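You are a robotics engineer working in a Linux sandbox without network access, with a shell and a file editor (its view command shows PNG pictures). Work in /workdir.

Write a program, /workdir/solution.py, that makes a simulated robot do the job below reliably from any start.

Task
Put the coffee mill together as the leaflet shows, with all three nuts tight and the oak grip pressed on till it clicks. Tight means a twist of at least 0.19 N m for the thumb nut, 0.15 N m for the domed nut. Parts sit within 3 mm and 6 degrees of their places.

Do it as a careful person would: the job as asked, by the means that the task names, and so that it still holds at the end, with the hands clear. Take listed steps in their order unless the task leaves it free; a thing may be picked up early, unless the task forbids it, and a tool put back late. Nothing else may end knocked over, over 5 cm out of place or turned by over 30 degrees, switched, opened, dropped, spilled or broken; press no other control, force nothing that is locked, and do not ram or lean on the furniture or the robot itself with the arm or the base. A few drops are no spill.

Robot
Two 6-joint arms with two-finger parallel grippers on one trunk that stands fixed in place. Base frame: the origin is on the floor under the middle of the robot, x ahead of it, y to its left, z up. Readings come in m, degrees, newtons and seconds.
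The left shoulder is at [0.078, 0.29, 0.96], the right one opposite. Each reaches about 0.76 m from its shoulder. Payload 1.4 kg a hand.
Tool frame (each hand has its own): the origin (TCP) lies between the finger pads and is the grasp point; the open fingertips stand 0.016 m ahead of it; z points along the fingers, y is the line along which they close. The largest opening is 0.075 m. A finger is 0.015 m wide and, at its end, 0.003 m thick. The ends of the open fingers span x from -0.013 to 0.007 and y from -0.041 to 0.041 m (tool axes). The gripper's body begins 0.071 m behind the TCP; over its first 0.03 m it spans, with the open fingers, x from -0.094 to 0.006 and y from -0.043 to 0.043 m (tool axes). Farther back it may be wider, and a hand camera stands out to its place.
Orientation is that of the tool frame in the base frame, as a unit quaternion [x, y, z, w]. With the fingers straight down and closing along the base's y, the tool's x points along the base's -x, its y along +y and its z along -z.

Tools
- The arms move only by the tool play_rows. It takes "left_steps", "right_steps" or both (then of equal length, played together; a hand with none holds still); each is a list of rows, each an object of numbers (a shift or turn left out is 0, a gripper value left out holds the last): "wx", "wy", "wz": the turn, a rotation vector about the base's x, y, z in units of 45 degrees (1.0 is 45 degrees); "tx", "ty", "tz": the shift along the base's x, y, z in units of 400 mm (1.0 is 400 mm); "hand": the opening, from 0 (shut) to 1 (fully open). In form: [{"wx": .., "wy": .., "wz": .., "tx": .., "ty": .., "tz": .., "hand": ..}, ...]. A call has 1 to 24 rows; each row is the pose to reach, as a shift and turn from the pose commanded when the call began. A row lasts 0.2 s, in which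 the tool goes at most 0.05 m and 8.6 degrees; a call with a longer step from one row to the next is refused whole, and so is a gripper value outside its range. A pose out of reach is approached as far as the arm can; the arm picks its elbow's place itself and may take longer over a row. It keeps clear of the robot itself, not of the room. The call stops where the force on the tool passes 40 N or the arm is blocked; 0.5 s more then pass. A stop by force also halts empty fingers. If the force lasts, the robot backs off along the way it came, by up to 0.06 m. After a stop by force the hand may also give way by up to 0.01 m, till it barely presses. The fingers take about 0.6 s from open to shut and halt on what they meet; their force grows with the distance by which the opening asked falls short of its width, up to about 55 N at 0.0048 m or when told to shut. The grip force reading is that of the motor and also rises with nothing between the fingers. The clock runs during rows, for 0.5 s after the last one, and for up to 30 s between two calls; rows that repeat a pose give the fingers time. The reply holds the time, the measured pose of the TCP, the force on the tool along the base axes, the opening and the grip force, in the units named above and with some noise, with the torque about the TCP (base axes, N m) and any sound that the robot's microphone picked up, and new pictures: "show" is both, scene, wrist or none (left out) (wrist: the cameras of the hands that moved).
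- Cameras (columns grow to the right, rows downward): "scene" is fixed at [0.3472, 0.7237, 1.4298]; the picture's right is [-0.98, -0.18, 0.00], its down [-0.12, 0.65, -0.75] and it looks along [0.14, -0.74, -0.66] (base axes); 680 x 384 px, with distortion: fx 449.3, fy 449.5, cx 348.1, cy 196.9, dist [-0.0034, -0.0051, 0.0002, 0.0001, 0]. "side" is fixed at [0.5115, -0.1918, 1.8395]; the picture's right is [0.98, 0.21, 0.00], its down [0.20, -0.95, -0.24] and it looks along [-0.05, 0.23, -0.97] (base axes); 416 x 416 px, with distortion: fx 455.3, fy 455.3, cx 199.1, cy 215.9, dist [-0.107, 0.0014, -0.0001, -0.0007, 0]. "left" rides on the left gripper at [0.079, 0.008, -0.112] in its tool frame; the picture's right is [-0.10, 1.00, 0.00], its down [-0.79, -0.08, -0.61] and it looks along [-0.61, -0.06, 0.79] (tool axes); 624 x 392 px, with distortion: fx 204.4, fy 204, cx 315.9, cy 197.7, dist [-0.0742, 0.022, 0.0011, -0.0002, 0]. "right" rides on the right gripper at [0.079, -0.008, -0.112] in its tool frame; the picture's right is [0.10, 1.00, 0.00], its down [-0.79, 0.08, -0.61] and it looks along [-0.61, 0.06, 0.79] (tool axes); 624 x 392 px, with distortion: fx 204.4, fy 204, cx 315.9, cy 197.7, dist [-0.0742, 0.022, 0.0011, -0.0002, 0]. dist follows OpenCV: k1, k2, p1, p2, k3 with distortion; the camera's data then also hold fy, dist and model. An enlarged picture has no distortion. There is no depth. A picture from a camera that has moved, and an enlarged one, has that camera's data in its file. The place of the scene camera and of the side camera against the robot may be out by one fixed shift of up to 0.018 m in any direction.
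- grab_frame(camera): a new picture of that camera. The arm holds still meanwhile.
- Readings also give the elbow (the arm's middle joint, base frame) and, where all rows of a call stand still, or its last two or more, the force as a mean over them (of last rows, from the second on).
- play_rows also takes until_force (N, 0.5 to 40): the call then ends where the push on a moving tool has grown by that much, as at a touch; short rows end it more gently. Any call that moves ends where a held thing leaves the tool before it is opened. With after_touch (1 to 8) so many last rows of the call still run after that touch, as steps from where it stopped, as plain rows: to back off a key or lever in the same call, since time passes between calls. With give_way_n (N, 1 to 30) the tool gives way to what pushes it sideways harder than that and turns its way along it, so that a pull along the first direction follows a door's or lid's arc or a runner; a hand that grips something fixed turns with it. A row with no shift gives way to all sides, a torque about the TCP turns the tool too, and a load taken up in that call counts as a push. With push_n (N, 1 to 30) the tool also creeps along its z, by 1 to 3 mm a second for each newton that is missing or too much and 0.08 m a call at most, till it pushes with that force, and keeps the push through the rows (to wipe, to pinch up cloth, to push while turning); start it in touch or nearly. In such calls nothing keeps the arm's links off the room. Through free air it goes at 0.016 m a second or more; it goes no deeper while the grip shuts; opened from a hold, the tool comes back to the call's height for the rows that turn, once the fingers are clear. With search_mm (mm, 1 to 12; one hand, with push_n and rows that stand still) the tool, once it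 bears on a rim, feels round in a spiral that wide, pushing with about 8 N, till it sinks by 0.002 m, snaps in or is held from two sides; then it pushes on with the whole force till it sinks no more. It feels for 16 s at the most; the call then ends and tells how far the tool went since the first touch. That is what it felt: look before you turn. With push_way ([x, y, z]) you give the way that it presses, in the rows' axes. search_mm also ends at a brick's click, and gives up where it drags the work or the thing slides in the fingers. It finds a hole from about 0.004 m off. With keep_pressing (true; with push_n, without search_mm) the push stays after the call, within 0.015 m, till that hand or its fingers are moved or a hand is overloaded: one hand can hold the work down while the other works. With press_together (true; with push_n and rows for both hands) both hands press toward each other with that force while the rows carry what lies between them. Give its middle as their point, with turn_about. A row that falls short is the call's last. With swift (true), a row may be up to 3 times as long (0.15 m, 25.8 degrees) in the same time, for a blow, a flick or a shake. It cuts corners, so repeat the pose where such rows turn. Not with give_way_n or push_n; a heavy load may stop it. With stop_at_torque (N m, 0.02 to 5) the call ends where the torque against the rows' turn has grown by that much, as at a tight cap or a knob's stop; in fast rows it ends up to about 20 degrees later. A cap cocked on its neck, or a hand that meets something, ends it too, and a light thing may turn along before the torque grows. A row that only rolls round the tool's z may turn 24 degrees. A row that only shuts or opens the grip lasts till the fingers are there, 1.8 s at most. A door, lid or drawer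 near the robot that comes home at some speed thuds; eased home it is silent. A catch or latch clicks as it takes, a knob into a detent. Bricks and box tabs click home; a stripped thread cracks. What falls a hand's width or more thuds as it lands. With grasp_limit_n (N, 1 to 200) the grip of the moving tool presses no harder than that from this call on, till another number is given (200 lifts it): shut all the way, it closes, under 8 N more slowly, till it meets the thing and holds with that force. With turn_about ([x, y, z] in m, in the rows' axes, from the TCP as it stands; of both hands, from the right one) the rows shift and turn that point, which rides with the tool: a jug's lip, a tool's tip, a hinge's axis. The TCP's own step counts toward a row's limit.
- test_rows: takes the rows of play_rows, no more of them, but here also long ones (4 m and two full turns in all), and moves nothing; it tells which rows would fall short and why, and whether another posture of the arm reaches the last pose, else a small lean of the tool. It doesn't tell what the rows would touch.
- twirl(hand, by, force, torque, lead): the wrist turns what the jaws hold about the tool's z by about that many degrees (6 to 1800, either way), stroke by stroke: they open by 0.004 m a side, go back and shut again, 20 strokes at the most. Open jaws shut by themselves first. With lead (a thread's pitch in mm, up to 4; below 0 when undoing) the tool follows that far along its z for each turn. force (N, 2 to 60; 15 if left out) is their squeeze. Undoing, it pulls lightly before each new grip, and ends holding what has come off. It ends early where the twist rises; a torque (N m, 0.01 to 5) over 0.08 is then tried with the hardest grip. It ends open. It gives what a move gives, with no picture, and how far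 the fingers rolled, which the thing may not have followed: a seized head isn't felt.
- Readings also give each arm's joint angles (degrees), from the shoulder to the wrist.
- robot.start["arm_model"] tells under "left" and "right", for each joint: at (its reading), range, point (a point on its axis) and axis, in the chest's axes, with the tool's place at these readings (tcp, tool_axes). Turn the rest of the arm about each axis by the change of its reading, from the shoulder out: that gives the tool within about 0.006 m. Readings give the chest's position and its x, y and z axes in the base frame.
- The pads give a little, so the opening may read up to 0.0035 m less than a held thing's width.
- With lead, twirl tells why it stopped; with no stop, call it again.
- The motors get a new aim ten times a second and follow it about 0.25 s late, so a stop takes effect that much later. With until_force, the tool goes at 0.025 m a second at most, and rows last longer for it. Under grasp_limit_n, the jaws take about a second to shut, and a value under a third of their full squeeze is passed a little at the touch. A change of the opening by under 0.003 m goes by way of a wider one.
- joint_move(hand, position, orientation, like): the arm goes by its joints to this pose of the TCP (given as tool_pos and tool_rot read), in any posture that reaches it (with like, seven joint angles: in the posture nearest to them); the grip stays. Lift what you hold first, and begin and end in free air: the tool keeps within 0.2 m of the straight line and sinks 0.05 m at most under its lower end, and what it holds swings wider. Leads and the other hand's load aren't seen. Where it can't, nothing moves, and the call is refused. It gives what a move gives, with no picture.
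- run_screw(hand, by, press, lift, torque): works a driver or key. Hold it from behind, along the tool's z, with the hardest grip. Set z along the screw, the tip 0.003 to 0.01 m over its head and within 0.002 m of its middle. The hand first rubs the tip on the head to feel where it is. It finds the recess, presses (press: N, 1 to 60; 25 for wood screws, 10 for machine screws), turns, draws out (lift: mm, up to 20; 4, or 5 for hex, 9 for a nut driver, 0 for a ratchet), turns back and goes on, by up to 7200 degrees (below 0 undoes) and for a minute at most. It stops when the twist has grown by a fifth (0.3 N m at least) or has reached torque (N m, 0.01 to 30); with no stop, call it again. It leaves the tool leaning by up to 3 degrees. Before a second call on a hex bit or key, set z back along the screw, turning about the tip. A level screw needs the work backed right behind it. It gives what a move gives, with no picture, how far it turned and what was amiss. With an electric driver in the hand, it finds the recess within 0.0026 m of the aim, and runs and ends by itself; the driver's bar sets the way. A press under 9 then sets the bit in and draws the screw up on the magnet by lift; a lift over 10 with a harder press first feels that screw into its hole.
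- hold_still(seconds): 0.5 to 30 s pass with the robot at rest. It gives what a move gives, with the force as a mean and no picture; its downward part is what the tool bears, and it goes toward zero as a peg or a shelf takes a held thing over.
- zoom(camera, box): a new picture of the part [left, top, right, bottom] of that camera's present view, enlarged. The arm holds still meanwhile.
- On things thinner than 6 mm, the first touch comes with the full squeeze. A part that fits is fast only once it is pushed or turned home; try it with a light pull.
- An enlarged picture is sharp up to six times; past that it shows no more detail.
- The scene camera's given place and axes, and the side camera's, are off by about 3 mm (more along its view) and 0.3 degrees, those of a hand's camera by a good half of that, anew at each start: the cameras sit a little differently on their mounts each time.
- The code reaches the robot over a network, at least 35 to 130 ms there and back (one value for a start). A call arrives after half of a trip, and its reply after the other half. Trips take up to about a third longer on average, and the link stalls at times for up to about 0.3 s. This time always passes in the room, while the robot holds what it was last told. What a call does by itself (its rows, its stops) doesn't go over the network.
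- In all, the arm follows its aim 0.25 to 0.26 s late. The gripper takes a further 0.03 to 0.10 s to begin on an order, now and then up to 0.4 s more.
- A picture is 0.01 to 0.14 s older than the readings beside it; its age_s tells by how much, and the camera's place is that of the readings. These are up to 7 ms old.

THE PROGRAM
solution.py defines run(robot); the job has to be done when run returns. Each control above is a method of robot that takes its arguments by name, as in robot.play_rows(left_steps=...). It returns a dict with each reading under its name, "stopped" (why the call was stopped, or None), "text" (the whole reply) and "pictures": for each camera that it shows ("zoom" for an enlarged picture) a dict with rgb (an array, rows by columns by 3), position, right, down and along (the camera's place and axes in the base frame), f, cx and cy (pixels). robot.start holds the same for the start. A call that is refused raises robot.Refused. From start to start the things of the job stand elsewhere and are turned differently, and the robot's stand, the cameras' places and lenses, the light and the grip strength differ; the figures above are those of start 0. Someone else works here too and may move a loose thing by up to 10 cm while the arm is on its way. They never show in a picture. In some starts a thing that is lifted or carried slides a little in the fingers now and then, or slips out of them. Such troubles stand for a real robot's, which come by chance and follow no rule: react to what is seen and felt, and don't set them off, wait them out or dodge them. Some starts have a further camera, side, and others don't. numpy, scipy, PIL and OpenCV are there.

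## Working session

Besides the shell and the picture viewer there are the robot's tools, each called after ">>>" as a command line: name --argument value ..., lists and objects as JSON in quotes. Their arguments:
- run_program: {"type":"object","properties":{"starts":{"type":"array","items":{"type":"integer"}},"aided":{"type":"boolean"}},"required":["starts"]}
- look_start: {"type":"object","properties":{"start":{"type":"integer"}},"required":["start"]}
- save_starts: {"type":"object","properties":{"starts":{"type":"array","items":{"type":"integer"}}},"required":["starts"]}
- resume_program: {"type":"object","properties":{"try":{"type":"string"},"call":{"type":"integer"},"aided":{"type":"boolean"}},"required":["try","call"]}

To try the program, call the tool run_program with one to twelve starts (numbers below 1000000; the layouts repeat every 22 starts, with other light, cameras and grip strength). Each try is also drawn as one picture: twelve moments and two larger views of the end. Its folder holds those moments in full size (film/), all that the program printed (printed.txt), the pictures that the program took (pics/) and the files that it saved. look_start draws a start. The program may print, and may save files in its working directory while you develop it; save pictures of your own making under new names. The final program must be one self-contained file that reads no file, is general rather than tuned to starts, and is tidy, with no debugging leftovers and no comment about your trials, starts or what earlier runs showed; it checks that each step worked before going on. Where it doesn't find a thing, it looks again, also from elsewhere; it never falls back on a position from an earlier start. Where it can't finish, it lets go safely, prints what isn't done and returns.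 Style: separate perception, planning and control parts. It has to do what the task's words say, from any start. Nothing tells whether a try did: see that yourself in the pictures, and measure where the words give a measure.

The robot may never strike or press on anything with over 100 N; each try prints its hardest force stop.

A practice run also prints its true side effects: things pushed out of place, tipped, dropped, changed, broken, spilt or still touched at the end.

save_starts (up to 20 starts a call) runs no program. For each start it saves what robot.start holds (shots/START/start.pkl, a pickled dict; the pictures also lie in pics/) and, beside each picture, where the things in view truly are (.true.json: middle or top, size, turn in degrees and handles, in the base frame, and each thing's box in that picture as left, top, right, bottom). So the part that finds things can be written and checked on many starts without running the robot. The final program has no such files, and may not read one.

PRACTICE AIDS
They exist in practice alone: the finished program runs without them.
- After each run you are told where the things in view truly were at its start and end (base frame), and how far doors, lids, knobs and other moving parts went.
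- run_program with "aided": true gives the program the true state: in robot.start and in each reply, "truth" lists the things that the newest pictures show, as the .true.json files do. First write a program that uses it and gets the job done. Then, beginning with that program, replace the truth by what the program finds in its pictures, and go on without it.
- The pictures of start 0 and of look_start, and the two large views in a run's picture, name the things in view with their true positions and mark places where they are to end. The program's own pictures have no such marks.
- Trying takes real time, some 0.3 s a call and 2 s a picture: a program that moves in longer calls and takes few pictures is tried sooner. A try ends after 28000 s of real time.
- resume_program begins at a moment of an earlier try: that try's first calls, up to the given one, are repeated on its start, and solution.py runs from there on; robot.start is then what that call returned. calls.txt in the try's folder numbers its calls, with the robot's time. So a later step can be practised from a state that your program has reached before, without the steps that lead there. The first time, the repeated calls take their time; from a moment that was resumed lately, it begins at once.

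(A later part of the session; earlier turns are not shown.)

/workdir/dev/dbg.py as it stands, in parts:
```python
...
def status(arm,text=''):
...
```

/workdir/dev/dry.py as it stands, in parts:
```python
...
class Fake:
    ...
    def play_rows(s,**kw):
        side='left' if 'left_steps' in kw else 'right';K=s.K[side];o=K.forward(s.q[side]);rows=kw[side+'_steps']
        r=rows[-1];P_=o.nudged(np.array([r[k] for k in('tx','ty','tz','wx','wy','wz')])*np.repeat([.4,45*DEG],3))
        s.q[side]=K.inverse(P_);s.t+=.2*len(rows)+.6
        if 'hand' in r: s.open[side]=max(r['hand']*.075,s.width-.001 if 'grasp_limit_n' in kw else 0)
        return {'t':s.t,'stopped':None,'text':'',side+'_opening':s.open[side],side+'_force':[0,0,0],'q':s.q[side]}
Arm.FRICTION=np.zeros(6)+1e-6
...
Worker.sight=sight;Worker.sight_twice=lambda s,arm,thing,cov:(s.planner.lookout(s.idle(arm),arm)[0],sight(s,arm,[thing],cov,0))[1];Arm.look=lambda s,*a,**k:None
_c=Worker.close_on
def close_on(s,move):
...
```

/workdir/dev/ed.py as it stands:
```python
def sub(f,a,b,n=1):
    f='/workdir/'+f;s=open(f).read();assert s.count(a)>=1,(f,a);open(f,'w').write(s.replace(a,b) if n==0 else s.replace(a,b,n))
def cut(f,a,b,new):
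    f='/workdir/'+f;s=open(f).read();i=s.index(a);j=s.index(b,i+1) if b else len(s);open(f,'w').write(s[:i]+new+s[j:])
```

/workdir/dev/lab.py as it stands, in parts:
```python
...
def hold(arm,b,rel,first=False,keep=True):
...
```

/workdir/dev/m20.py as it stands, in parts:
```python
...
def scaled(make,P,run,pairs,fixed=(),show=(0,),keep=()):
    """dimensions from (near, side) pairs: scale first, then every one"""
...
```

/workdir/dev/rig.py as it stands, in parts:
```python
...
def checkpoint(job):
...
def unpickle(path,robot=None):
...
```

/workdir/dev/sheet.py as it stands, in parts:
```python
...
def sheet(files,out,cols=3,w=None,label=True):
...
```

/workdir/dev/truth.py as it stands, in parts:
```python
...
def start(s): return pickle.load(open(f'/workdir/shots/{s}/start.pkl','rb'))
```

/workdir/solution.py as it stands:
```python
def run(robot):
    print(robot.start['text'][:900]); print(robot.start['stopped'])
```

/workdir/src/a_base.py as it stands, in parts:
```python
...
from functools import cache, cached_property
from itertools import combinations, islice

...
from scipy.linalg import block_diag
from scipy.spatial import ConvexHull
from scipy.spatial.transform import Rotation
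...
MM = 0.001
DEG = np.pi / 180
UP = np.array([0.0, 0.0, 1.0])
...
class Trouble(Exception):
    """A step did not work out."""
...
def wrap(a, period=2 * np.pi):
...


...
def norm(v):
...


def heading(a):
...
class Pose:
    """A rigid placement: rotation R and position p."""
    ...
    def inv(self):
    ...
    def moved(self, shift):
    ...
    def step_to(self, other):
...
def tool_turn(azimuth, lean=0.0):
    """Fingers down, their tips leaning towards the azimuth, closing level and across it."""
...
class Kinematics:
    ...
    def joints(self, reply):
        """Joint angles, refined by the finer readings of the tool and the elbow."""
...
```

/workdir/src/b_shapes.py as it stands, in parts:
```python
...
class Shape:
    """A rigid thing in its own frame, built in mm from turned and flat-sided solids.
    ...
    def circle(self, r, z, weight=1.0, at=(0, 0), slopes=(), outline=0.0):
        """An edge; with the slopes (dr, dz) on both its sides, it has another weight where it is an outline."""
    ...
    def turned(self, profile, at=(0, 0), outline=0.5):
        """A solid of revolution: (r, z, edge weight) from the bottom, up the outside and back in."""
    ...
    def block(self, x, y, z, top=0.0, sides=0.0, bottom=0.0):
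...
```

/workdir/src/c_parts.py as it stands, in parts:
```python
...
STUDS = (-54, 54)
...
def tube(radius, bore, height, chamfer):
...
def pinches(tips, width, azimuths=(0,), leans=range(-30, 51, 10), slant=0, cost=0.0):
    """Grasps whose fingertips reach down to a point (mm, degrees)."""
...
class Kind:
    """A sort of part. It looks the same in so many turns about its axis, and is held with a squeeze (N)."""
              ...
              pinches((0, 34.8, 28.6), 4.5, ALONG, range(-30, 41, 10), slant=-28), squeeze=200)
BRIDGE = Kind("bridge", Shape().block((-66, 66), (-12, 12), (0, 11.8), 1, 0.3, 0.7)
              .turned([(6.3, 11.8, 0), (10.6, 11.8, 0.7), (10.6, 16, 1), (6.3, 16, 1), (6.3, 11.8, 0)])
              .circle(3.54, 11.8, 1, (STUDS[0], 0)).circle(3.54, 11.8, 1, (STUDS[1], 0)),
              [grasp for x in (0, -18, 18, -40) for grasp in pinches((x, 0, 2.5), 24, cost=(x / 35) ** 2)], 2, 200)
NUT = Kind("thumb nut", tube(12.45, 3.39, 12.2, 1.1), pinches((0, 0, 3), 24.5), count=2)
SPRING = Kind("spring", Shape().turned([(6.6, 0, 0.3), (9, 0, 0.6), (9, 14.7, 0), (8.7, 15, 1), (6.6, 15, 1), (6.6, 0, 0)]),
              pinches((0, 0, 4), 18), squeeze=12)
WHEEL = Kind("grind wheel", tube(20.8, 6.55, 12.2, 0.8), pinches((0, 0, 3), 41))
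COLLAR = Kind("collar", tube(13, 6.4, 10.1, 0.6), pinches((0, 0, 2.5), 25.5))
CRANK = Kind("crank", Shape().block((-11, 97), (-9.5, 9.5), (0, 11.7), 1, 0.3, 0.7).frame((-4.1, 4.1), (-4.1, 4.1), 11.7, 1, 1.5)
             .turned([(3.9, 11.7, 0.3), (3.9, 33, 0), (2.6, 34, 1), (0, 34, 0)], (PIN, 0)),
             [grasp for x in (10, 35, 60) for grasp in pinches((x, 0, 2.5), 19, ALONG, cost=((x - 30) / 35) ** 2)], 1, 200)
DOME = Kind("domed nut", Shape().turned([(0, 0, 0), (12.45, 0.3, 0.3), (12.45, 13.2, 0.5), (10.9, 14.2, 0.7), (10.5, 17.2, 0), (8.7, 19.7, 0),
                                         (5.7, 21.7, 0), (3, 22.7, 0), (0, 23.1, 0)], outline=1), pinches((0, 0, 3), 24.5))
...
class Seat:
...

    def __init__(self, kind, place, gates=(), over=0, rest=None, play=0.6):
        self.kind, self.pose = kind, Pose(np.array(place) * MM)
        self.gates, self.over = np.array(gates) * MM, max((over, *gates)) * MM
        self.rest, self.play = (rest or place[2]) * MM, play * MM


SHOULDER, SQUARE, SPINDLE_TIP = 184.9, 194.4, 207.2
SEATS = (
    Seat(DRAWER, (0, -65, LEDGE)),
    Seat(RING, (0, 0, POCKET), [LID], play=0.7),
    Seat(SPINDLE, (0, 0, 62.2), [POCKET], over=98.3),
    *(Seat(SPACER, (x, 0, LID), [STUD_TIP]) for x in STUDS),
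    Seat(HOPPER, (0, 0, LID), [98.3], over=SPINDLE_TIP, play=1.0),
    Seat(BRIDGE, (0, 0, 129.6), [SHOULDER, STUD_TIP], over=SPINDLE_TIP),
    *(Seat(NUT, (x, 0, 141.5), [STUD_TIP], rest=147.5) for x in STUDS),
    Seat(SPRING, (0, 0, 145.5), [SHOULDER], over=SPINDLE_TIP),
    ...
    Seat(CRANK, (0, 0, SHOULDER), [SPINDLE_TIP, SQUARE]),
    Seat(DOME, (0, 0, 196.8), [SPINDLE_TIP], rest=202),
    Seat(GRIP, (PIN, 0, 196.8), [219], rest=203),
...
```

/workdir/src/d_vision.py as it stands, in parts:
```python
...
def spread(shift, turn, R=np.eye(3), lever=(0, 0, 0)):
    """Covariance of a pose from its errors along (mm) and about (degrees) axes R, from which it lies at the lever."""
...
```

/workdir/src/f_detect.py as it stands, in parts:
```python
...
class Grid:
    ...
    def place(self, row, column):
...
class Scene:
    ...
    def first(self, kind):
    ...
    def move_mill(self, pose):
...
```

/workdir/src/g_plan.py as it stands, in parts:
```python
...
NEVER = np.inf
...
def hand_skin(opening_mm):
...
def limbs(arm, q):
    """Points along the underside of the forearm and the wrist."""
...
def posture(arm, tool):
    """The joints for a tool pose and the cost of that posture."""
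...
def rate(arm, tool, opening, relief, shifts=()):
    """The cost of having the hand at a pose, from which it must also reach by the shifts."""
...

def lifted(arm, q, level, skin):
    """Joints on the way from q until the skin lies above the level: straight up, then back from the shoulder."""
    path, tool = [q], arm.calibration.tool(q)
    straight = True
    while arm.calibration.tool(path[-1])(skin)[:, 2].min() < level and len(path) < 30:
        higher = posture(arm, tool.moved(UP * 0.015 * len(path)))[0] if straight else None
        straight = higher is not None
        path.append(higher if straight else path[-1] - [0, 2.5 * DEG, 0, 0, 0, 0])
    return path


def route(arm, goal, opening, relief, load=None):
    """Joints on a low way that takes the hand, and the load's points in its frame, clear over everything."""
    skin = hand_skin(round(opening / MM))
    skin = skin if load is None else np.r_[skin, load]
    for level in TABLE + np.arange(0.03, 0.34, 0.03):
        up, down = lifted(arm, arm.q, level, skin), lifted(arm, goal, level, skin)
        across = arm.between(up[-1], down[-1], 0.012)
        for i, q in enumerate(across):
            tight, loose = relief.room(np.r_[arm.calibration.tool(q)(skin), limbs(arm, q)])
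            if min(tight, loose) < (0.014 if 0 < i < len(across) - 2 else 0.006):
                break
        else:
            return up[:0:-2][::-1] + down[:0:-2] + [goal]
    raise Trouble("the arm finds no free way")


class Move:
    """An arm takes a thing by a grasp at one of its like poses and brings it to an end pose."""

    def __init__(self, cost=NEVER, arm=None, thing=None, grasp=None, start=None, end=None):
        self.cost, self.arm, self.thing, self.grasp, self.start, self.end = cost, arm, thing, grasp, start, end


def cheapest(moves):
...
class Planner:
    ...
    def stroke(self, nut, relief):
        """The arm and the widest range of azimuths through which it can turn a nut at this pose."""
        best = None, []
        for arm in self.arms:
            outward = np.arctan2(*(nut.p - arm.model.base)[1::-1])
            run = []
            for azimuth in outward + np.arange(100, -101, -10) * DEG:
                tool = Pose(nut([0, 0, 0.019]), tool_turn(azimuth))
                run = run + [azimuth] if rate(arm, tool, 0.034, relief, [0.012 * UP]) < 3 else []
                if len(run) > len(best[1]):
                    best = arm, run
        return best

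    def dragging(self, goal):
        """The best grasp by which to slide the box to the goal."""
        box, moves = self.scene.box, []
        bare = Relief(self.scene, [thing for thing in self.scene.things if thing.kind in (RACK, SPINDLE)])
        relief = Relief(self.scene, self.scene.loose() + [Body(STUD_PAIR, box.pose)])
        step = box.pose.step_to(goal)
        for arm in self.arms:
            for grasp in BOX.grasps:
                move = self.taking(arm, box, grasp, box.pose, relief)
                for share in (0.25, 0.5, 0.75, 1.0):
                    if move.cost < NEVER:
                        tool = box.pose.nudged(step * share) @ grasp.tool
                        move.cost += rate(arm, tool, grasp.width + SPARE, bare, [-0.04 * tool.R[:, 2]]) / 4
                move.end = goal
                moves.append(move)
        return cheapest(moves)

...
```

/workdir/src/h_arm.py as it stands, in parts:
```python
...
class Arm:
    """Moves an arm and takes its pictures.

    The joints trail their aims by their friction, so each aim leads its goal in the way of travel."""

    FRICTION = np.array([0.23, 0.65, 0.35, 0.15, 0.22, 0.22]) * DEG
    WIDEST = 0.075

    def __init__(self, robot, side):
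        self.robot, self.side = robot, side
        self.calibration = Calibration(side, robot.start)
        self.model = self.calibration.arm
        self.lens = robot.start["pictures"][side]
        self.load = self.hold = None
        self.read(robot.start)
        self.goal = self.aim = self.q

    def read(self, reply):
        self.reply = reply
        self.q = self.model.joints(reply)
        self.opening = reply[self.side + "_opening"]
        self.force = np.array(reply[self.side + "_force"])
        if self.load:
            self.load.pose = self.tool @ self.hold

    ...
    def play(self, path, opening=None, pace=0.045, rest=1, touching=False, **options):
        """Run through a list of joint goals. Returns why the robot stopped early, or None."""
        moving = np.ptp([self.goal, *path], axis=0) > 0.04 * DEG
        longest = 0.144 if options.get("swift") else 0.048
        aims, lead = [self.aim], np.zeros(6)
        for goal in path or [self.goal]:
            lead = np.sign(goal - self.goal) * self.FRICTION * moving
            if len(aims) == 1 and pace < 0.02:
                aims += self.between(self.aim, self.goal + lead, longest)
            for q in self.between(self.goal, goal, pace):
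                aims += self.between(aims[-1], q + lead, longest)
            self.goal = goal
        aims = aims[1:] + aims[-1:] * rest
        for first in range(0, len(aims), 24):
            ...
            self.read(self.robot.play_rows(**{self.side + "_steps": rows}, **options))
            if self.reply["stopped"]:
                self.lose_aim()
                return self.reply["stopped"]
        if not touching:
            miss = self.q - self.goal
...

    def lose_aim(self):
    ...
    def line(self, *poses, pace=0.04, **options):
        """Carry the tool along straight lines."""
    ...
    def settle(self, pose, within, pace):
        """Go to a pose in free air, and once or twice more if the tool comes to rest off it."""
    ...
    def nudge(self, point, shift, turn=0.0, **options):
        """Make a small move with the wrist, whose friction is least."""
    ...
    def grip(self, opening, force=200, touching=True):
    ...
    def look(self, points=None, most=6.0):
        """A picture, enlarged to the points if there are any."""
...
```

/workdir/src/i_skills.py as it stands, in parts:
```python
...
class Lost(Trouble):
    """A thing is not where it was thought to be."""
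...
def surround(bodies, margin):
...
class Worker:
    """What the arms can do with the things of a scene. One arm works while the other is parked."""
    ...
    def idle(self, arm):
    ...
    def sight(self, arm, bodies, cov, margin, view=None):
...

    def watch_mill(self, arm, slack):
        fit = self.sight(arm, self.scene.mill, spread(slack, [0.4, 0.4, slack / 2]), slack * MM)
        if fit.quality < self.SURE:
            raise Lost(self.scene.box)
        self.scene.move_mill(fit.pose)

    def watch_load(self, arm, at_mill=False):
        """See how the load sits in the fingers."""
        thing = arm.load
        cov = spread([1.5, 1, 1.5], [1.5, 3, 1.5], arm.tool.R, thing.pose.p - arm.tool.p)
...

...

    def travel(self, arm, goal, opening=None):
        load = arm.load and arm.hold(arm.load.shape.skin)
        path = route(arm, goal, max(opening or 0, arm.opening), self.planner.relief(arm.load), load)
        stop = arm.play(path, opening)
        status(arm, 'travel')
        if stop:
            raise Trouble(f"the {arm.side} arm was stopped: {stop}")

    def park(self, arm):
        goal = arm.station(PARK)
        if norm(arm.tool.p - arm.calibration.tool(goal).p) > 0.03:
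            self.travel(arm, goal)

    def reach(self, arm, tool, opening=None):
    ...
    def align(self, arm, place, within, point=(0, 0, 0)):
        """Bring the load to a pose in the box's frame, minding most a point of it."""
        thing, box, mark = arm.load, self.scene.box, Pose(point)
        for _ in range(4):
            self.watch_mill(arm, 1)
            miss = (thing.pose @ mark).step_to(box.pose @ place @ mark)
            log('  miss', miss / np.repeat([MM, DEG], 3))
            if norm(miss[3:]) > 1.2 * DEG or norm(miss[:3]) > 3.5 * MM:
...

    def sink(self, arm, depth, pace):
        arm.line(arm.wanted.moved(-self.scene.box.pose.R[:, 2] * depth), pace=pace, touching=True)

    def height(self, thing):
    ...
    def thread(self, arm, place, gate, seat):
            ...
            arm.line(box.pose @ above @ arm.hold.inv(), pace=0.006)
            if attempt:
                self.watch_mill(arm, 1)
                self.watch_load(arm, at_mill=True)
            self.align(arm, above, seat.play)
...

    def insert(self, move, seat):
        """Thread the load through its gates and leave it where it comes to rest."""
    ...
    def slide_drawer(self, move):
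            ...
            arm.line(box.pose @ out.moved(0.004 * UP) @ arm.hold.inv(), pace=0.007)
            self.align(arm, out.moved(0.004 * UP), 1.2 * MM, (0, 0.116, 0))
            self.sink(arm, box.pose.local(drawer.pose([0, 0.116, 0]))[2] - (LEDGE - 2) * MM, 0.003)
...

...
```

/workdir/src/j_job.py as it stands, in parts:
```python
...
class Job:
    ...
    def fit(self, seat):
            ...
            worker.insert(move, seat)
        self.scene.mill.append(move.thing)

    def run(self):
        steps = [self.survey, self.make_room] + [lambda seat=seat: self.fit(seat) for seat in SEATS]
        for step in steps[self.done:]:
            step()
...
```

```bash
cd /workdir; cat > dev/m21.py <<'E'
from m20 import *
def bridge(p):
    return (Shape().block((-p['l'],p['l']),(-p['w'],p['w']),(0,p['z']),1,.3,.7).turned([(p['h'],p['z'],0),(p['r'],p['z'],.7),(p['r'],p['z1'],1),(p['h'],p['z1'],1),(p['h'],p['z'],0)])
      .circle(p['s'],p['z'],1,(-p['x'],0)).circle(p['s'],p['z'],1,(p['x'],0)))
def nut(p):
    return Shape().turned([(p['h'],0,.3),(p['rb'],0,.6),(p['r'],p['zb'],0),(p['r'],p['zt'],.5),(p['rt'],p['z'],1),(p['h'],p['z'],1),(p['h'],0,0)])
if __name__=='__main__':
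    ims=scaled(bridge,dict(l=66,w=12,z=11.8,r=10.6,z1=16,h=6.3,s=3.54,x=54),'026',[(402,404),(432,433)],show=(0,1),keep=('x',))
    ims+=scaled(nut,dict(h=3.39,rb=12,r=12.45,zb=.4,zt=11.1,rt=11.85,z=12.2),'026',[(447,449),(478,480),(465,466),(491,492)],show=(1,3),keep=('r',))
    sheet(ims,'/workdir/dev/v.png',4)
E
python dev/m21.py
```

```text
scale 0.995 q 0.74 Q [0.92 0.65]
l=65.15(0.15) w=11.78(0.02) z=11.72(0.06) r=10.38(0.04) z1=15.62(0.09) h=6.25(0.06) s=3.59(0.03) x=53.32(0.14)
scale 1.000 q 0.77 Q [0.9  0.74]
l=65.66(0.05) w=12.06(0.02) z=11.81(0.05) r=10.57(0.04) z1=16.15(0.07) h=6.42(0.09) s=3.68(0.05) x=53.68(0.10)
scale 0.980 q 0.85 Q [0.82 0.81]
h=3.36(0.02) rb=11.78(0.44) r=11.93(0.03) zb=0.24(0.84) zt=10.91(0.10) rt=11.36(0.03) z=12.10(0.06)
scale 0.965 q 0.86 Q [0.67 0.88]
h=3.36(0.04) rb=11.73(0.08) r=11.95(0.03) zb=0.43(0.19) zt=10.85(0.14) rt=11.34(0.02) z=12.08(0.13)
scale 0.965 q 0.86 Q [0.83 0.83]
h=3.34(0.02) rb=11.91(0.07) r=11.90(0.03) zb=0.02(0.18) zt=10.76(0.15) rt=11.35(0.02) z=12.06(0.12)
scale 0.965 q 0.75 Q [0.67 0.79]
h=3.21(0.04) rb=11.52(0.41) r=12.00(0.03) zb=0.87(0.31) zt=10.90(0.25) rt=11.49(0.02) z=12.01(0.24)
```

View /workdir/dev/v.png

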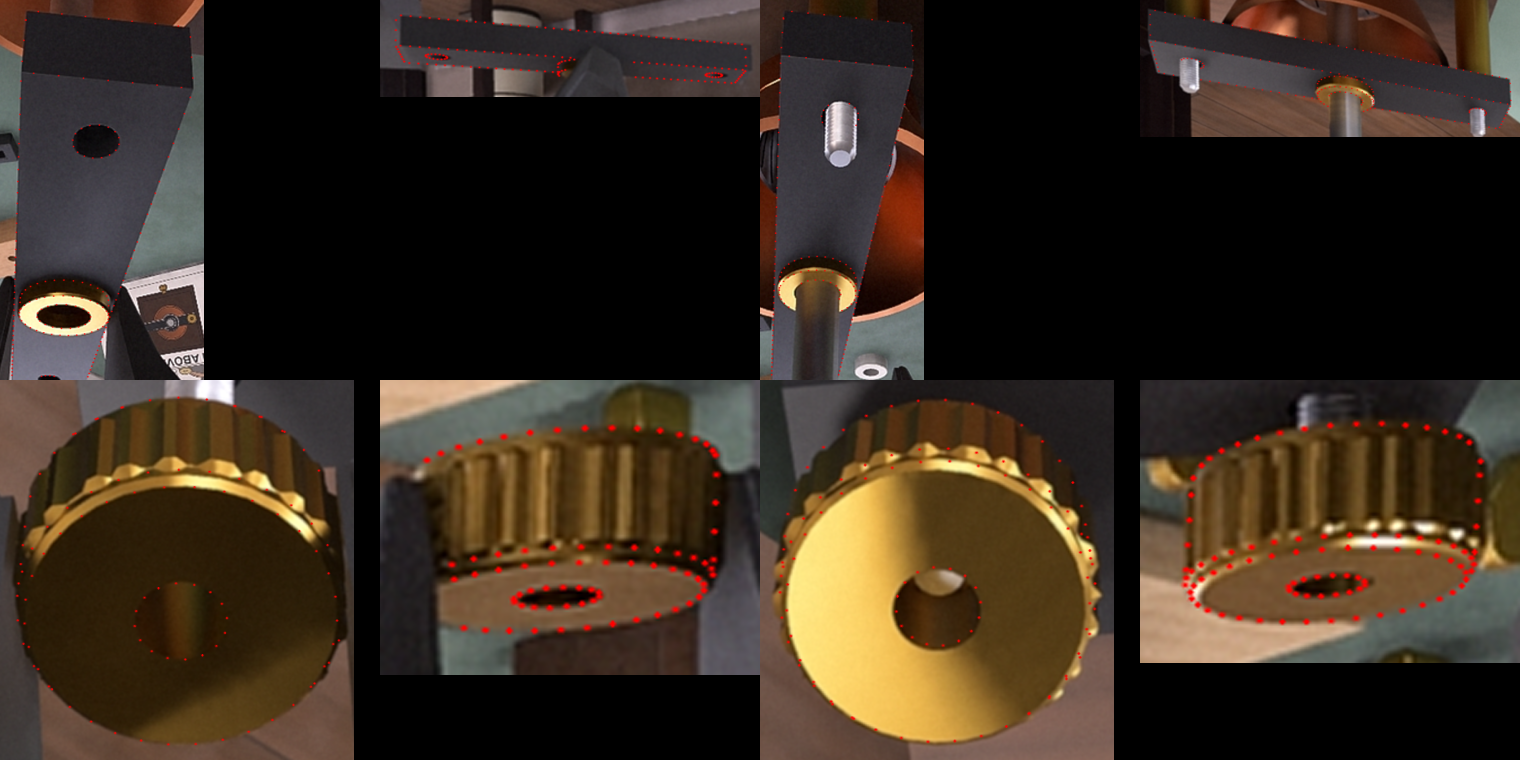

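```bash
cd /workdir; ls runs | head -40 | tr '\n' ' '; sed -n 1,200p runs/019_start3/solution.py | cut -c1-220; tail -32 runs/019_start3/log.txt | cut -c1-170
```

```text
001_start0 003_start0 005_start0 006_start0 006_start110 006_start22 006_start44 006_start66 006_start88 007_start0 008_start21 008_start4 008_start5 009_start4 010_start4 011_start0 012_start132 012_start133 012_start134 012_start135 012_start136 012_start137 012_start138 012_start139 012_start140 012_start141 012_start142 013_start141 014_start137 014_start139 014_start142 015_start3 016_start3 017_start3 018_start3 019_start3 020_start20 021_start20 022_start20 023_start20 import sys; sys.path[:0]=['/workdir/dev','/workdir/src']
from lab import *
def run(robot):
    robot,((arms,B),rel)=restore(robot,'018_start3',178)
    try:
        arm=arms['left'];box=named(B,'mill box')[0]
        nut=max(named(B,'thumb nut'),key=lambda b:b.pose.p[2]);az=outward(arm,box.pose.p)
        T=lambda a,dz=0:Pose(nut.pose.p+UP*(.013+dz),tool_turn(az+a*DEG))
        arm.line(T(60));arm.grip(0,200);status(arm,'grip');y0=arm.tool.yaw
        for a in range(55,-30,-6):
            arm.line(T(a),pace=.02,touching=True,rest=3)
            print(a,'turn %.1f lag %.2f'%(wrap(arm.tool.yaw-y0)/DEG,arm.tool.step_to(arm.wanted)[5]/DEG),'Tz %.2f'%arm.reply['left_ft_torque'][2],'F',arm.force,'gf',arm.reply['left_grip_force'],extra(arm.reply)[70:])
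        arm.grip(.036);where(arm,nut,box,keep=True)
        arm.line(T(0),pace=.04);arm.grip(0,200)
        for d in([0,0,.01],[0,0,.01],[0,0,-.02],[0,-.01,0],[0,-.01,0],[0,-.02,0],[0,-.02,0]):
            arm.line(arm.wanted.moved(np.array(d)),pace=.005,touching=True,rest=3);status(arm,str(d))
        where(arm,nut,box,keep=True)
        arm.grip(.036);arm.line(arm.wanted.moved(UP*.05))
    finally: dump()tail: cannot open 'runs/019_start3/log.txt' for reading: No such file or directory
```

```bash
cd /workdir; sed -n 1,200p runs/018_start3/solution.py | cut -c1-240; tail -22 runs/018_start3/printed.txt | cut -c1-200; head -18 runs/019_start3/printed.txt | cut -c1-140
```

```text
import sys; sys.path[:0]=['/workdir/dev','/workdir/src']
from lab import *
def run(robot):
    robot,((arms,B),rel)=restore(robot,'015_start3',103)
    for a in arms.values(): a.aim=a.goal+a.lead
    try:
        arm=arms['left'];box=named(B,'mill box')[0]
        nut=max(named(B,'thumb nut'),key=lambda b:b.pose.p[2])
        arm.line(arm.wanted.moved(-UP*.002),pace=.002,touching=True)
        arm.grip(.036);az=outward(arm,box.pose.p)
        for k in range(14):
            t=arm.reply['t'];z=box.pose.local(nut.pose.p)[2]
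            T=lambda a,dz=0:Pose(box.pose([.054,0,z+.014+dz]),box.pose.R@rot_z(-box.pose.yaw)@tool_turn(az+a*DEG))
            arm.line(T(90),pace=.09 if k else .04,swift=True)
            v=arm.look(around([nut],.012));g=Fit([nut],spread(2,1),[box]).locate(v);off=arm.tool.local(g.pose.p)/MM
            box.pose=box.pose.moved((g.pose.p-box.pose([.054,0,z]))*[1,1,0]);nut.pose=g.pose
            arm.grip(0,12)
            s=arm.line(T(0),T(-90,-.0005),pace=.04 if k%2 else .08,touching=True,swift=True,stop_at_torque=.12)
            print(k,'z %.1f'%(z/MM),'nut in tool',off,'short',arm.tool.step_to(T(-90))/np.repeat([MM,DEG],3),'F',arm.force,'Tq',arm.reply['left_ft_torque'],s,extra(arm.reply),'dt %.1f'%(arm.reply['t']-t))
            arm.grip(.036)
            if s and z<.1415: break
        where(arm,nut,box,keep=True);save(robot,((arms,B),rel))
        twirl(arm,by=200,force=15,torque=.25,lead=1.0);where(arm,nut,box,keep=True)
    finally: dump()
0 z 147.2 nut in tool [-0.62  0.38 18.32] short [-0.1   1.75 -2.67  0.43  0.06  0.01] F [1.3 0.6 2.2] Tq [-0.08, 0.04, -0.01] None left joints allow a turn about the tool's z of: [30.0, -210.0] dt 8.7
1 z 146.0 nut in tool [ 0.3  -0.29 13.45] short [ 0.77  2.57  1.13  0.03 -0.27 -0.07] F [ 0.7 -0.7  0.4] Tq [-0.06, -0.11, 0.02] None left joints allow a turn about the tool's z of: [30.0, -210.0] dt 
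2 z 145.8 nut in tool [-0.24 -0.55 14.65] short [ 0.14  2.4   0.61 -0.41 -0.65 -0.25] F [-0.4  0.1  0. ] Tq [-0.03, -0.14, 0.06] None left joints allow a turn about the tool's z of: [30.0, -210.0] dt 
3 z 145.3 nut in tool [-0.56  1.26 13.79] short [ 0.28  1.72  1.59  0.02 -0.2  -0.05] F [1.3 0.7 0.7] Tq [0.02, -0.02, 0.03] None left joints allow a turn about the tool's z of: [30.0, -210.0] dt 11.5
4 z 145.1 nut in tool [-0.24 -0.37 13.89] short [ 0.22  2.06  0.26 -0.   -0.23  0.01] F [ 0.2 -0.7 -0.2] Tq [0.03, 0.05, 0.05] None left joints allow a turn about the tool's z of: [30.0, -210.0] dt 8.
5 z 144.3 nut in tool [ 0.46  0.83 15.54] short [ 0.29  1.9  -0.16  0.03 -0.22 -0.17] F [ 1.  -0.2  0.4] Tq [-0.07, -0.07, 0.05] None left joints allow a turn about the tool's z of: [30.0, -210.0] dt 
6 z 144.2 nut in tool [ 0.18 -0.56 13.53] short [ 0.53  2.78  1.53 -0.03 -0.35 -0.05] F [ 0.5 -0.6  0. ] Tq [0.03, 0.02, 0.07] None left joints allow a turn about the tool's z of: [30.0, -210.0] dt 8.
7 z 143.1 nut in tool [-0.19 -0.34 15.02] short [ 0.36  2.22 -0.63 -0.01 -0.26  0.08] F [ 0.9 -0.1  1.1] Tq [-0.08, -0.04, 0.02] None left joints allow a turn about the tool's z of: [30.0, -210.0] dt 
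8 z 142.9 nut in tool [-0.53 -0.34 14.16] short [ 0.5   1.75  1.41 -0.15 -0.18  0.3 ] F [ 0.6 -0.8  0.3] Tq [0.01, -0.01, 0.05] None left joints allow a turn about the tool's z of: [30.0, -210.0] dt 8
9 z 142.1 nut in tool [ 0.53 -1.25 15.13] short [ 0.46  1.98 -0.57  0.26 -0.39  0.12] F [-1.1  0.2 -0.1] Tq [0.05, -0.08, 0.06] None left joints allow a turn about the tool's z of: [30.0, -210.0] dt 1
10 z 141.8 nut in tool [ 0.44  0.29 14.23] short [ 0.04  2.32  1.44 -0.07 -0.46 -0.16] F [-0.4  0.  -0.2] Tq [-0.07, -0.11, 0.03] None left joints allow a turn about the tool's z of: [30.0, -210.0] dt
11 z 141.3 nut in tool [ 0.35 -0.13 14.07] short [ 0.54  2.93 -1.58  0.33 -0.24 -0.84] F [ 1.  -1.2  0.5] Tq [0.03, 0.03, 0.14] None left joints allow a turn about the tool's z of: [30.0, -210.0] dt 1
12 z 140.6 nut in tool [ 0.26  0.13 13.82] short [   0.04    1.94   -0.08   -1.89   -1.03 -156.31] F [ 1.  -0.4  1.9] Tq [-0.04, -0.02, -0.04] stopped in row 3 (left hand): the torque grew by the amou
  where  [ 53.88   0.1  139.8 ] tilt 1.0 q 0.78 0.78 ref [387.6  198.58 740.28] -49.4
saved 178 
  twirl {'by': 200, 'force': 15, 'torque': 0.25, 'lead': 1.0} fingers rolled: 186.0 | strokes: 4 | stopped: the twist at the wrist rose to the torque asked for moved [  0.98   2.08 -10.57] dt 29.0 ope
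  where  [ 53.98   0.06 139.94] tilt 0.9 q 0.78 0.74 ref [388.02 199.11 740.29] -49.5
  grip: short [-1.26  0.45 -0.29  0.2   0.1  -0.22] F [ 0.5  0.1 -0.1] open 23.6  []
55 turn -84.9 lag -1.12 Tz 0.21 F [-2.4  0.3  0.1] gf 53.3 
49 turn -38.3 lag -1.86 Tz 0.29 F [-1.7 -0.6  0.2] gf 54.0 
43 turn -48.9 lag -1.77 Tz 0.25 F [-2.  -0.8 -0.2] gf 54.3 
37 turn -60.5 lag -1.91 Tz 0.31 F [-2.5  0.   0.9] gf 54.2 
31 turn -66.2 lag -1.99 Tz 0.28 F [-3.   1.5 -0.4] gf 53.7 
25 turn -69.8 lag -2.19 Tz 0.31 F [-1.4  1.  -0.8] gf 53.8 
19 turn -67.7 lag -2.26 Tz 0.30 F [-3.4  2.2 -0.3] gf 53.9 
13 turn -70.1 lag -2.59 Tz 0.30 F [-2.2  2.   0.2] gf 54.2 
7 turn -76.2 lag -2.30 Tz 0.28 F [-1.1  0.8 -0.3] gf 53.9 
1 turn -72.9 lag -2.76 Tz 0.30 F [-2.9  1.5  0.5] gf 54.1 
-5 turn -77.4 lag -2.35 Tz 0.33 F [-2.4  2.3 -1.7] gf 53.7 
-11 turn -90.5 lag -2.40 Tz 0.32 F [ 1.8  1.  -0.4] gf 54.2 
-17 turn -88.2 lag -3.12 Tz 0.37 F [-0.3  0.5  0.3] gf 53.8 
-23 turn -91.3 lag -1.72 Tz 0.22 F [-0.4  2.6 -0.2] gf 54.2 
-29 turn -90.4 lag -2.71 Tz 0.29 F [ 0.2  1.7 -0.2] gf 54.1 
  where  [ 42.82   2.92 139.62] tilt 0.3 q 0.12 0.73 ref [390.21 198.71 741.12] -50.1
  [0, 0, 0.01]: short [ 1.6   1.67  8.18  0.08 -0.33  0.27] F [-1.4  1.4 -7.1] open 23.8  []
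```

```bash
cd /workdir; python - <<'E'
import sys;sys.path.insert(0,'/workdir/dev')
from ed import *
f='src/c_parts.py'
sub(f,'tube(12.45, 3.39, 12.2, 1.1), pinches((0, 0, 3), 24.5)','tube(11.95, 3.35, 12.05, 1.15), pinches((0, 0, 3), 24.5)')
sub(f,'tube(20.8, 6.55, 12.2, 0.8), pinches((0, 0, 3), 41)','tube(20, 6.3, 12, 0.8), pinches((0, 0, 3), 41)')
sub(f,'tube(13, 6.4, 10.1, 0.6)','tube(12.8, 6.3, 10, 0.6)')
cut(f,'DOME = Kind','GRIP = ','''DOME = Kind("domed nut", Shape().turned([(0, 0, 0), (12, 0.3, 0.3), (12, 13, 0.5), (10.5, 14, 0.7), (10.1, 17, 0), (8.4, 19.5, 0),
                                         (5.5, 21.5, 0), (3, 22.5, 0), (0, 22.9, 0)], outline=1), pinches((0, 0, 3), 24.5))
''')
sub(f,'(0, 11.8), 1, 0.3, 0.7)\n              .turned([(6.3, 11.8, 0), (10.6, 11.8, 0.7), (10.6, 16, 1), (6.3, 16, 1), (6.3, 11.8, 0)])\n              .circle(3.54, 11.8, 1, (STUDS[0], 0)).circle(3.54, 11.8, 1, (STUDS[1], 0))',
 '(0, 11.9), 1, 0.3, 0.7)\n              .turned([(6.35, 11.9, 0), (10.55, 11.9, 0.7), (10.55, 16, 1), (6.35, 16, 1), (6.35, 11.9, 0)])\n              .circle(3.6, 11.9, 1, (STUDS[0], 0)).circle(3.6, 11.9, 1, (STUDS[1], 0))')
sub(f,'rest=147.5','rest=147')
f='src/h_arm.py'
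sub(f,'''            if self.reply["stopped"]:
                self.lose_aim()
                return self.reply["stopped"]
''','''            stop = self.reply["stopped"] or (self.SHORT if self.SHORT in self.reply["text"] else None)
            if stop:
                self.lose_aim()
                return stop
''')
sub(f,'    WIDEST = 0.075\n','    WIDEST = 0.075\n    SHORT = "out of reach"\n')
sub(f,'''        self.force = np.array(reply[self.side + "_force"])
''','''        self.force = np.array(reply[self.side + "_force"])
        self.twist = reply[self.side + "_ft_torque"][2]
''')
f='src/g_plan.py'
cut(f,'def lifted(','def route(','''def lifted(arm, q, level, skin):
    """Joints on the way from q until the skin lies above the level: straight up, then back from the shoulder."""
    path, tool = [q], arm.calibration.tool(q)
    straight = True
    while arm.calibration.tool(path[-1])(skin)[:, 2].min() < level and len(path) < 40:
        higher = posture(arm, tool.moved(UP * 0.015 * len(path)))[0] if straight else None
        straight = higher is not None and higher[2] > 32 * DEG
        path.append(higher if straight else path[-1] + np.array([0, -2.5, 1.5, 0, 0, 0]) * DEG)
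    return path


''')
sub(f,'''    def dragging(self, goal):''','''    def bracing(self, arm, turner, azimuths):
        """The pose at which an arm's shut fingers bar the crank's way, clear of the hand that turns the domed nut."""
        box, crank = self.scene.box.pose, self.scene.first(CRANK)
        relief, tools = self.relief(crank), [turning(box([0, 0, SPINDLE_TIP * MM - 0.01]), a) for a in azimuths[::2]]
        swept = KDTree(np.concatenate([np.r_[tool(hand_skin(36)), limbs(turner, turner.calibration.joints(tool))] for tool in tools]))
        home, best = np.arctan2(*(arm.model.base - box.p)[1::-1]), Move()
        for way in home + np.arange(-90, 91, 15) * DEG:
            if abs(wrap(way - crank.pose.yaw)) < 30 * DEG:
                continue
            for aside, lean in product(np.arange(-60, 61, 15) * DEG, np.array([55, 65, 75]) * DEG):
                tips = box([0, 0, SHOULDER * MM + 0.005]) + 0.078 * heading(way)
                tool = Pose(tips, tool_turn(way + np.pi + aside, lean)) @ Pose([0, 0, -0.016])
                cost = rate(arm, tool, 0, relief, [-0.06 * tool.R[:, 2]]) + abs(aside)
                if cost < best.cost:
                    gap = swept.query(np.r_[tool(hand_skin(0)), limbs(arm, arm.calibration.joints(tool))])[0].min()
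                    best = cheapest([best, Move(cost + 3 * np.exp(-(gap - 0.02) / 0.015) if gap > 0.015 else NEVER, arm, end=tool)])
        return best

    def dragging(self, goal):''')
sub(f,'tool = Pose(nut([0, 0, 0.019]), tool_turn(azimuth))','tool = turning(nut.p, azimuth)')
sub(f,'''class Move:''','''def turning(foot, azimuth):
    """The tool's pose round a nut with its foot there."""
    return Pose(foot + 0.0195 * UP, tool_turn(azimuth))


class Move:''')
sub('src/a_base.py','import combinations, islice','import combinations, islice, product')
sub('src/a_base.py','import ConvexHull','import ConvexHull, KDTree')
f='src/i_skills.py'
cut(f,'    def watch_mill(','    def watch_load(','''    def watch_mill(self, arm, slack):
        view = arm.look(surround(self.scene.mill, slack * MM))
        fit = self.sight(arm, self.scene.mill, spread(slack, [0.4, 0.4, slack / 2]), 0, view)
        if fit.quality < self.SURE:
            raise Lost(self.scene.box)
        self.scene.move_mill(fit.pose)
        return view

''')
cut(f,'    def travel(','    def park(','''    def travel(self, arm, goal, opening=None):
        load = arm.load and arm.hold(arm.load.shape.skin)
        for _ in range(3):
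            path = route(arm, goal, max(opening or 0, arm.opening), self.planner.relief(arm.load), load)
            stop = arm.play(path, opening)
            status(arm, 'travel')
            if stop != Arm.SHORT:
                break
        if stop:
            raise Trouble(f"the {arm.side} arm was stopped: {stop}")

''')
cut(f,'        for _ in range(4):\n            self.watch_mill(arm, 1)\n            miss','    def sink(','''        for _ in range(8):
            miss = (thing.pose @ mark).step_to(box.pose @ place @ mark)
            log('  miss', miss / np.repeat([MM, DEG], 3))
            if norm(miss[3:]) > 1.6 * DEG or norm(miss[:3]) > 4 * MM:
                arm.line(box.pose @ place @ arm.hold.inv(), pace=0.005)
            elif norm(miss[:2]) > within:
                arm.nudge(thing.pose(point), miss[:3], miss[5])
            else:
                return

''')
sub(f,'''            if attempt:
                self.watch_mill(arm, 1)
                self.watch_load''','''            self.watch_mill(arm, 1)
            if attempt:
                self.watch_load''')
sub(f,'''            self.align(arm, out.moved(0.004 * UP), 1.2''','''            self.watch_mill(arm, 1)
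            self.align(arm, out.moved(0.004 * UP), 1.2''')
s=open(f).read()
open(f,'w').write(s+'''
    # ---- Screwing ----

    def wind(self, arm, nut, azimuths):
        """Turn a nut through the azimuths with a light grip. Returns whether it met a twist."""
        foot = nut.pose.p
        arm.line(turning(foot, azimuths[0]), pace=0.01)
        arm.grip(0, 15)
        way = [turning(foot - 0.6 * MM * UP * k / len(azimuths), azimuth) for k, azimuth in enumerate(azimuths)]
        stop = arm.line(*way[1:], pace=0.08, swift=True, touching=True, stop_at_torque=0.12)
        status(arm, f'wound {self.height(nut) / MM:.1f} twist {arm.twist}')
        return bool(stop) or arm.twist > 0.15

    def wind_back(self, arm, nut, azimuths):
        """Open the fingers and turn them back to the first azimuth."""
        arm.grip(0.036)
        now = wrap(arm.tool.yaw + np.pi - azimuths.mean()) + azimuths.mean()
        arm.lose_aim()
        arm.line(*[turning(nut.pose.p, a) for a in azimuths[::-1] if a >= min(now, azimuths[0])], pace=0.13, swift=True)

    def tighten(self, arm, nut, azimuths, twist):
        """Turn on in small steps with the hardest grip. Returns whether the twist was reached."""
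        arm.line(turning(nut.pose.p, azimuths[0]), pace=0.01)
        arm.grip(0)
        turned, strained, firm = 0.0, 0.0, 0
        while turned < azimuths[0] - azimuths[-1] and strained < 25 * DEG and firm < 2:
            step = (1 if arm.twist > 0.12 else 3) * DEG
            turned, strained = turned + step, strained + step * (arm.twist > 0.2)
            arm.line(turning(nut.pose.p, azimuths[0] - turned), touching=True, rest=3)
            log('  twist', arm.twist, 'lag', arm.tool.step_to(arm.wanted)[5] / DEG, 'turned', turned / DEG)
            firm = firm + 1 if arm.twist > twist else 0
            if turned > 40 * DEG and arm.twist < 0.1:
                return False
        return firm > 1 or strained >= 25 * DEG

    def watch_nut(self, arm, nut):
        """See the mill, and how far down its thread the nut has got."""
        view = self.watch_mill(arm, 1.5)
        nut.pose = self.sight(arm, [nut], spread([0.1, 0.1, 1], 0.1, self.scene.box.pose.R), 0, view).pose

    def screw(self, nut, seat):
        """Run a nut down and tighten it. For the domed nut, the other hand keeps the crank from turning."""
        arm, azimuths = self.planner.stroke(nut.pose, self.planner.relief(nut))
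        if len(azimuths) < 7:
            raise Trouble(f"no arm can turn the {nut.kind.name}")
        azimuths = np.array(azimuths)
        log('SCREW', arm.side, azimuths[[0, -1]] / DEG)
        self.reach(arm, turning(nut.pose.p + 0.035 * UP, azimuths[0]), 0.036)
        self.watch_mill(arm, 3)
        if nut.kind is DOME:
            self.brace(self.idle(arm), arm, azimuths)
        for _ in range(40):
            stiff = self.wind(arm, nut, azimuths)
            self.wind_back(arm, nut, azimuths)
            self.watch_nut(arm, nut)
            if stiff and self.height(nut) < seat.pose.p[2] + 2.5 * MM:
                tight = self.tighten(arm, nut, azimuths, seat.twist)
                self.wind_back(arm, nut, azimuths)
                self.watch_nut(arm, nut)
                if tight:
                    break
        else:
            raise Trouble(f"the {nut.kind.name} does not get tight")
        log('  TIGHT', self.height(nut) / MM)
        arm.line(arm.tool.moved(0.035 * UP), pace=0.015)

    def brace(self, arm, turner, azimuths):
        move = self.planner.bracing(arm, turner, azimuths)
        if not move.arm:
            raise Trouble("no hand can hold the crank")
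        log('BRACE', move.cost, move.end.p, move.end.R[:, 2])
        self.travel(arm, arm.calibration.joints(move.end.moved(-0.06 * move.end.R[:, 2])), 0)
        arm.settle(move.end, 2 * MM, 0.012)
        status(arm, 'braced')
''')
f='src/c_parts.py'
sub(f,'rest=None, play=0.6):','rest=None, play=0.6, twist=0.0):')
sub(f,'self.rest, self.play = (rest or place[2]) * MM, play * MM','self.rest, self.play, self.twist = (rest or place[2]) * MM, play * MM, twist')
sub(f,'rest=147)','rest=147, twist=0.29)');sub(f,'rest=202)','rest=202, twist=0.25)')
f='src/j_job.py'
sub(f,'''        self.scene.mill.append(move.thing)
''','''        self.scene.mill.append(move.thing)
        if seat.twist:
            checkpoint(self)
            worker.screw(move.thing, seat)
''')
sub('dev/dry.py',"side+'_force':[0,0,0],","side+'_force':[0,0,0],side+'_ft_torque':[0,0,.3],")
sub('dev/dry.py',"_c=Worker.close_on","Worker.watch_nut=lambda s,arm,nut:setattr(nut,'pose',nut.pose.moved(-3*MM*UP))\n_c=Worker.close_on")
E
cat > dev/r1.py <<'E'
from dry import *
job=unpickle('/workdir/runs/026_start20/state_492.pkl');F=Fake(truth.start(20))
for a in job.arms: a.robot=F;F.q[a.side]=a.aim
for nut,seat in zip(job.scene.mill[-2:],SEATS[7:9]): job.worker.screw(nut,seat)
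job.run()
E
time python dev/r1.py 2>&1 | tail -22
```

```text
MOVE crank True 0.37 left [0.42 0.33 0.74] lean 9.67
MOVE domed nut True 0.35 right [ 0.5  -0.21  0.74] lean 20.52
SCREW left [  56.35 -143.65]
Traceback (most recent call last):
  File "/workdir/dev/r1.py", line 5, in <module>
    job.run()
    ~~~~~~~^^
  File "/workdir/src/j_job.py", line 69, in run
    step()
    ~~~~^^
  File "/workdir/src/j_job.py", line 67, in <lambda>
    steps = [self.survey, self.make_room] + [lambda seat=seat: self.fit(seat) for seat in SEATS]
                                                               ~~~~~~~~^^^^^^
  File "/workdir/src/j_job.py", line 64, in fit
    worker.screw(move.thing, seat)
    ~~~~~~~~~~~~^^^^^^^^^^^^^^^^^^
  File "/workdir/src/i_skills.py", line 348, in screw
    self.brace(self.idle(arm), arm, azimuths)
    ~~~~~~~~~~^^^^^^^^^^^^^^^^^^^^^^^^^^^^^^^
  File "/workdir/src/i_skills.py", line 367, in brace
    raise Trouble("no hand can hold the crank")
a_base.Trouble: no hand can hold the crank
real	0m6.940s
user	0m6.271s
sys	0m0.127s
```

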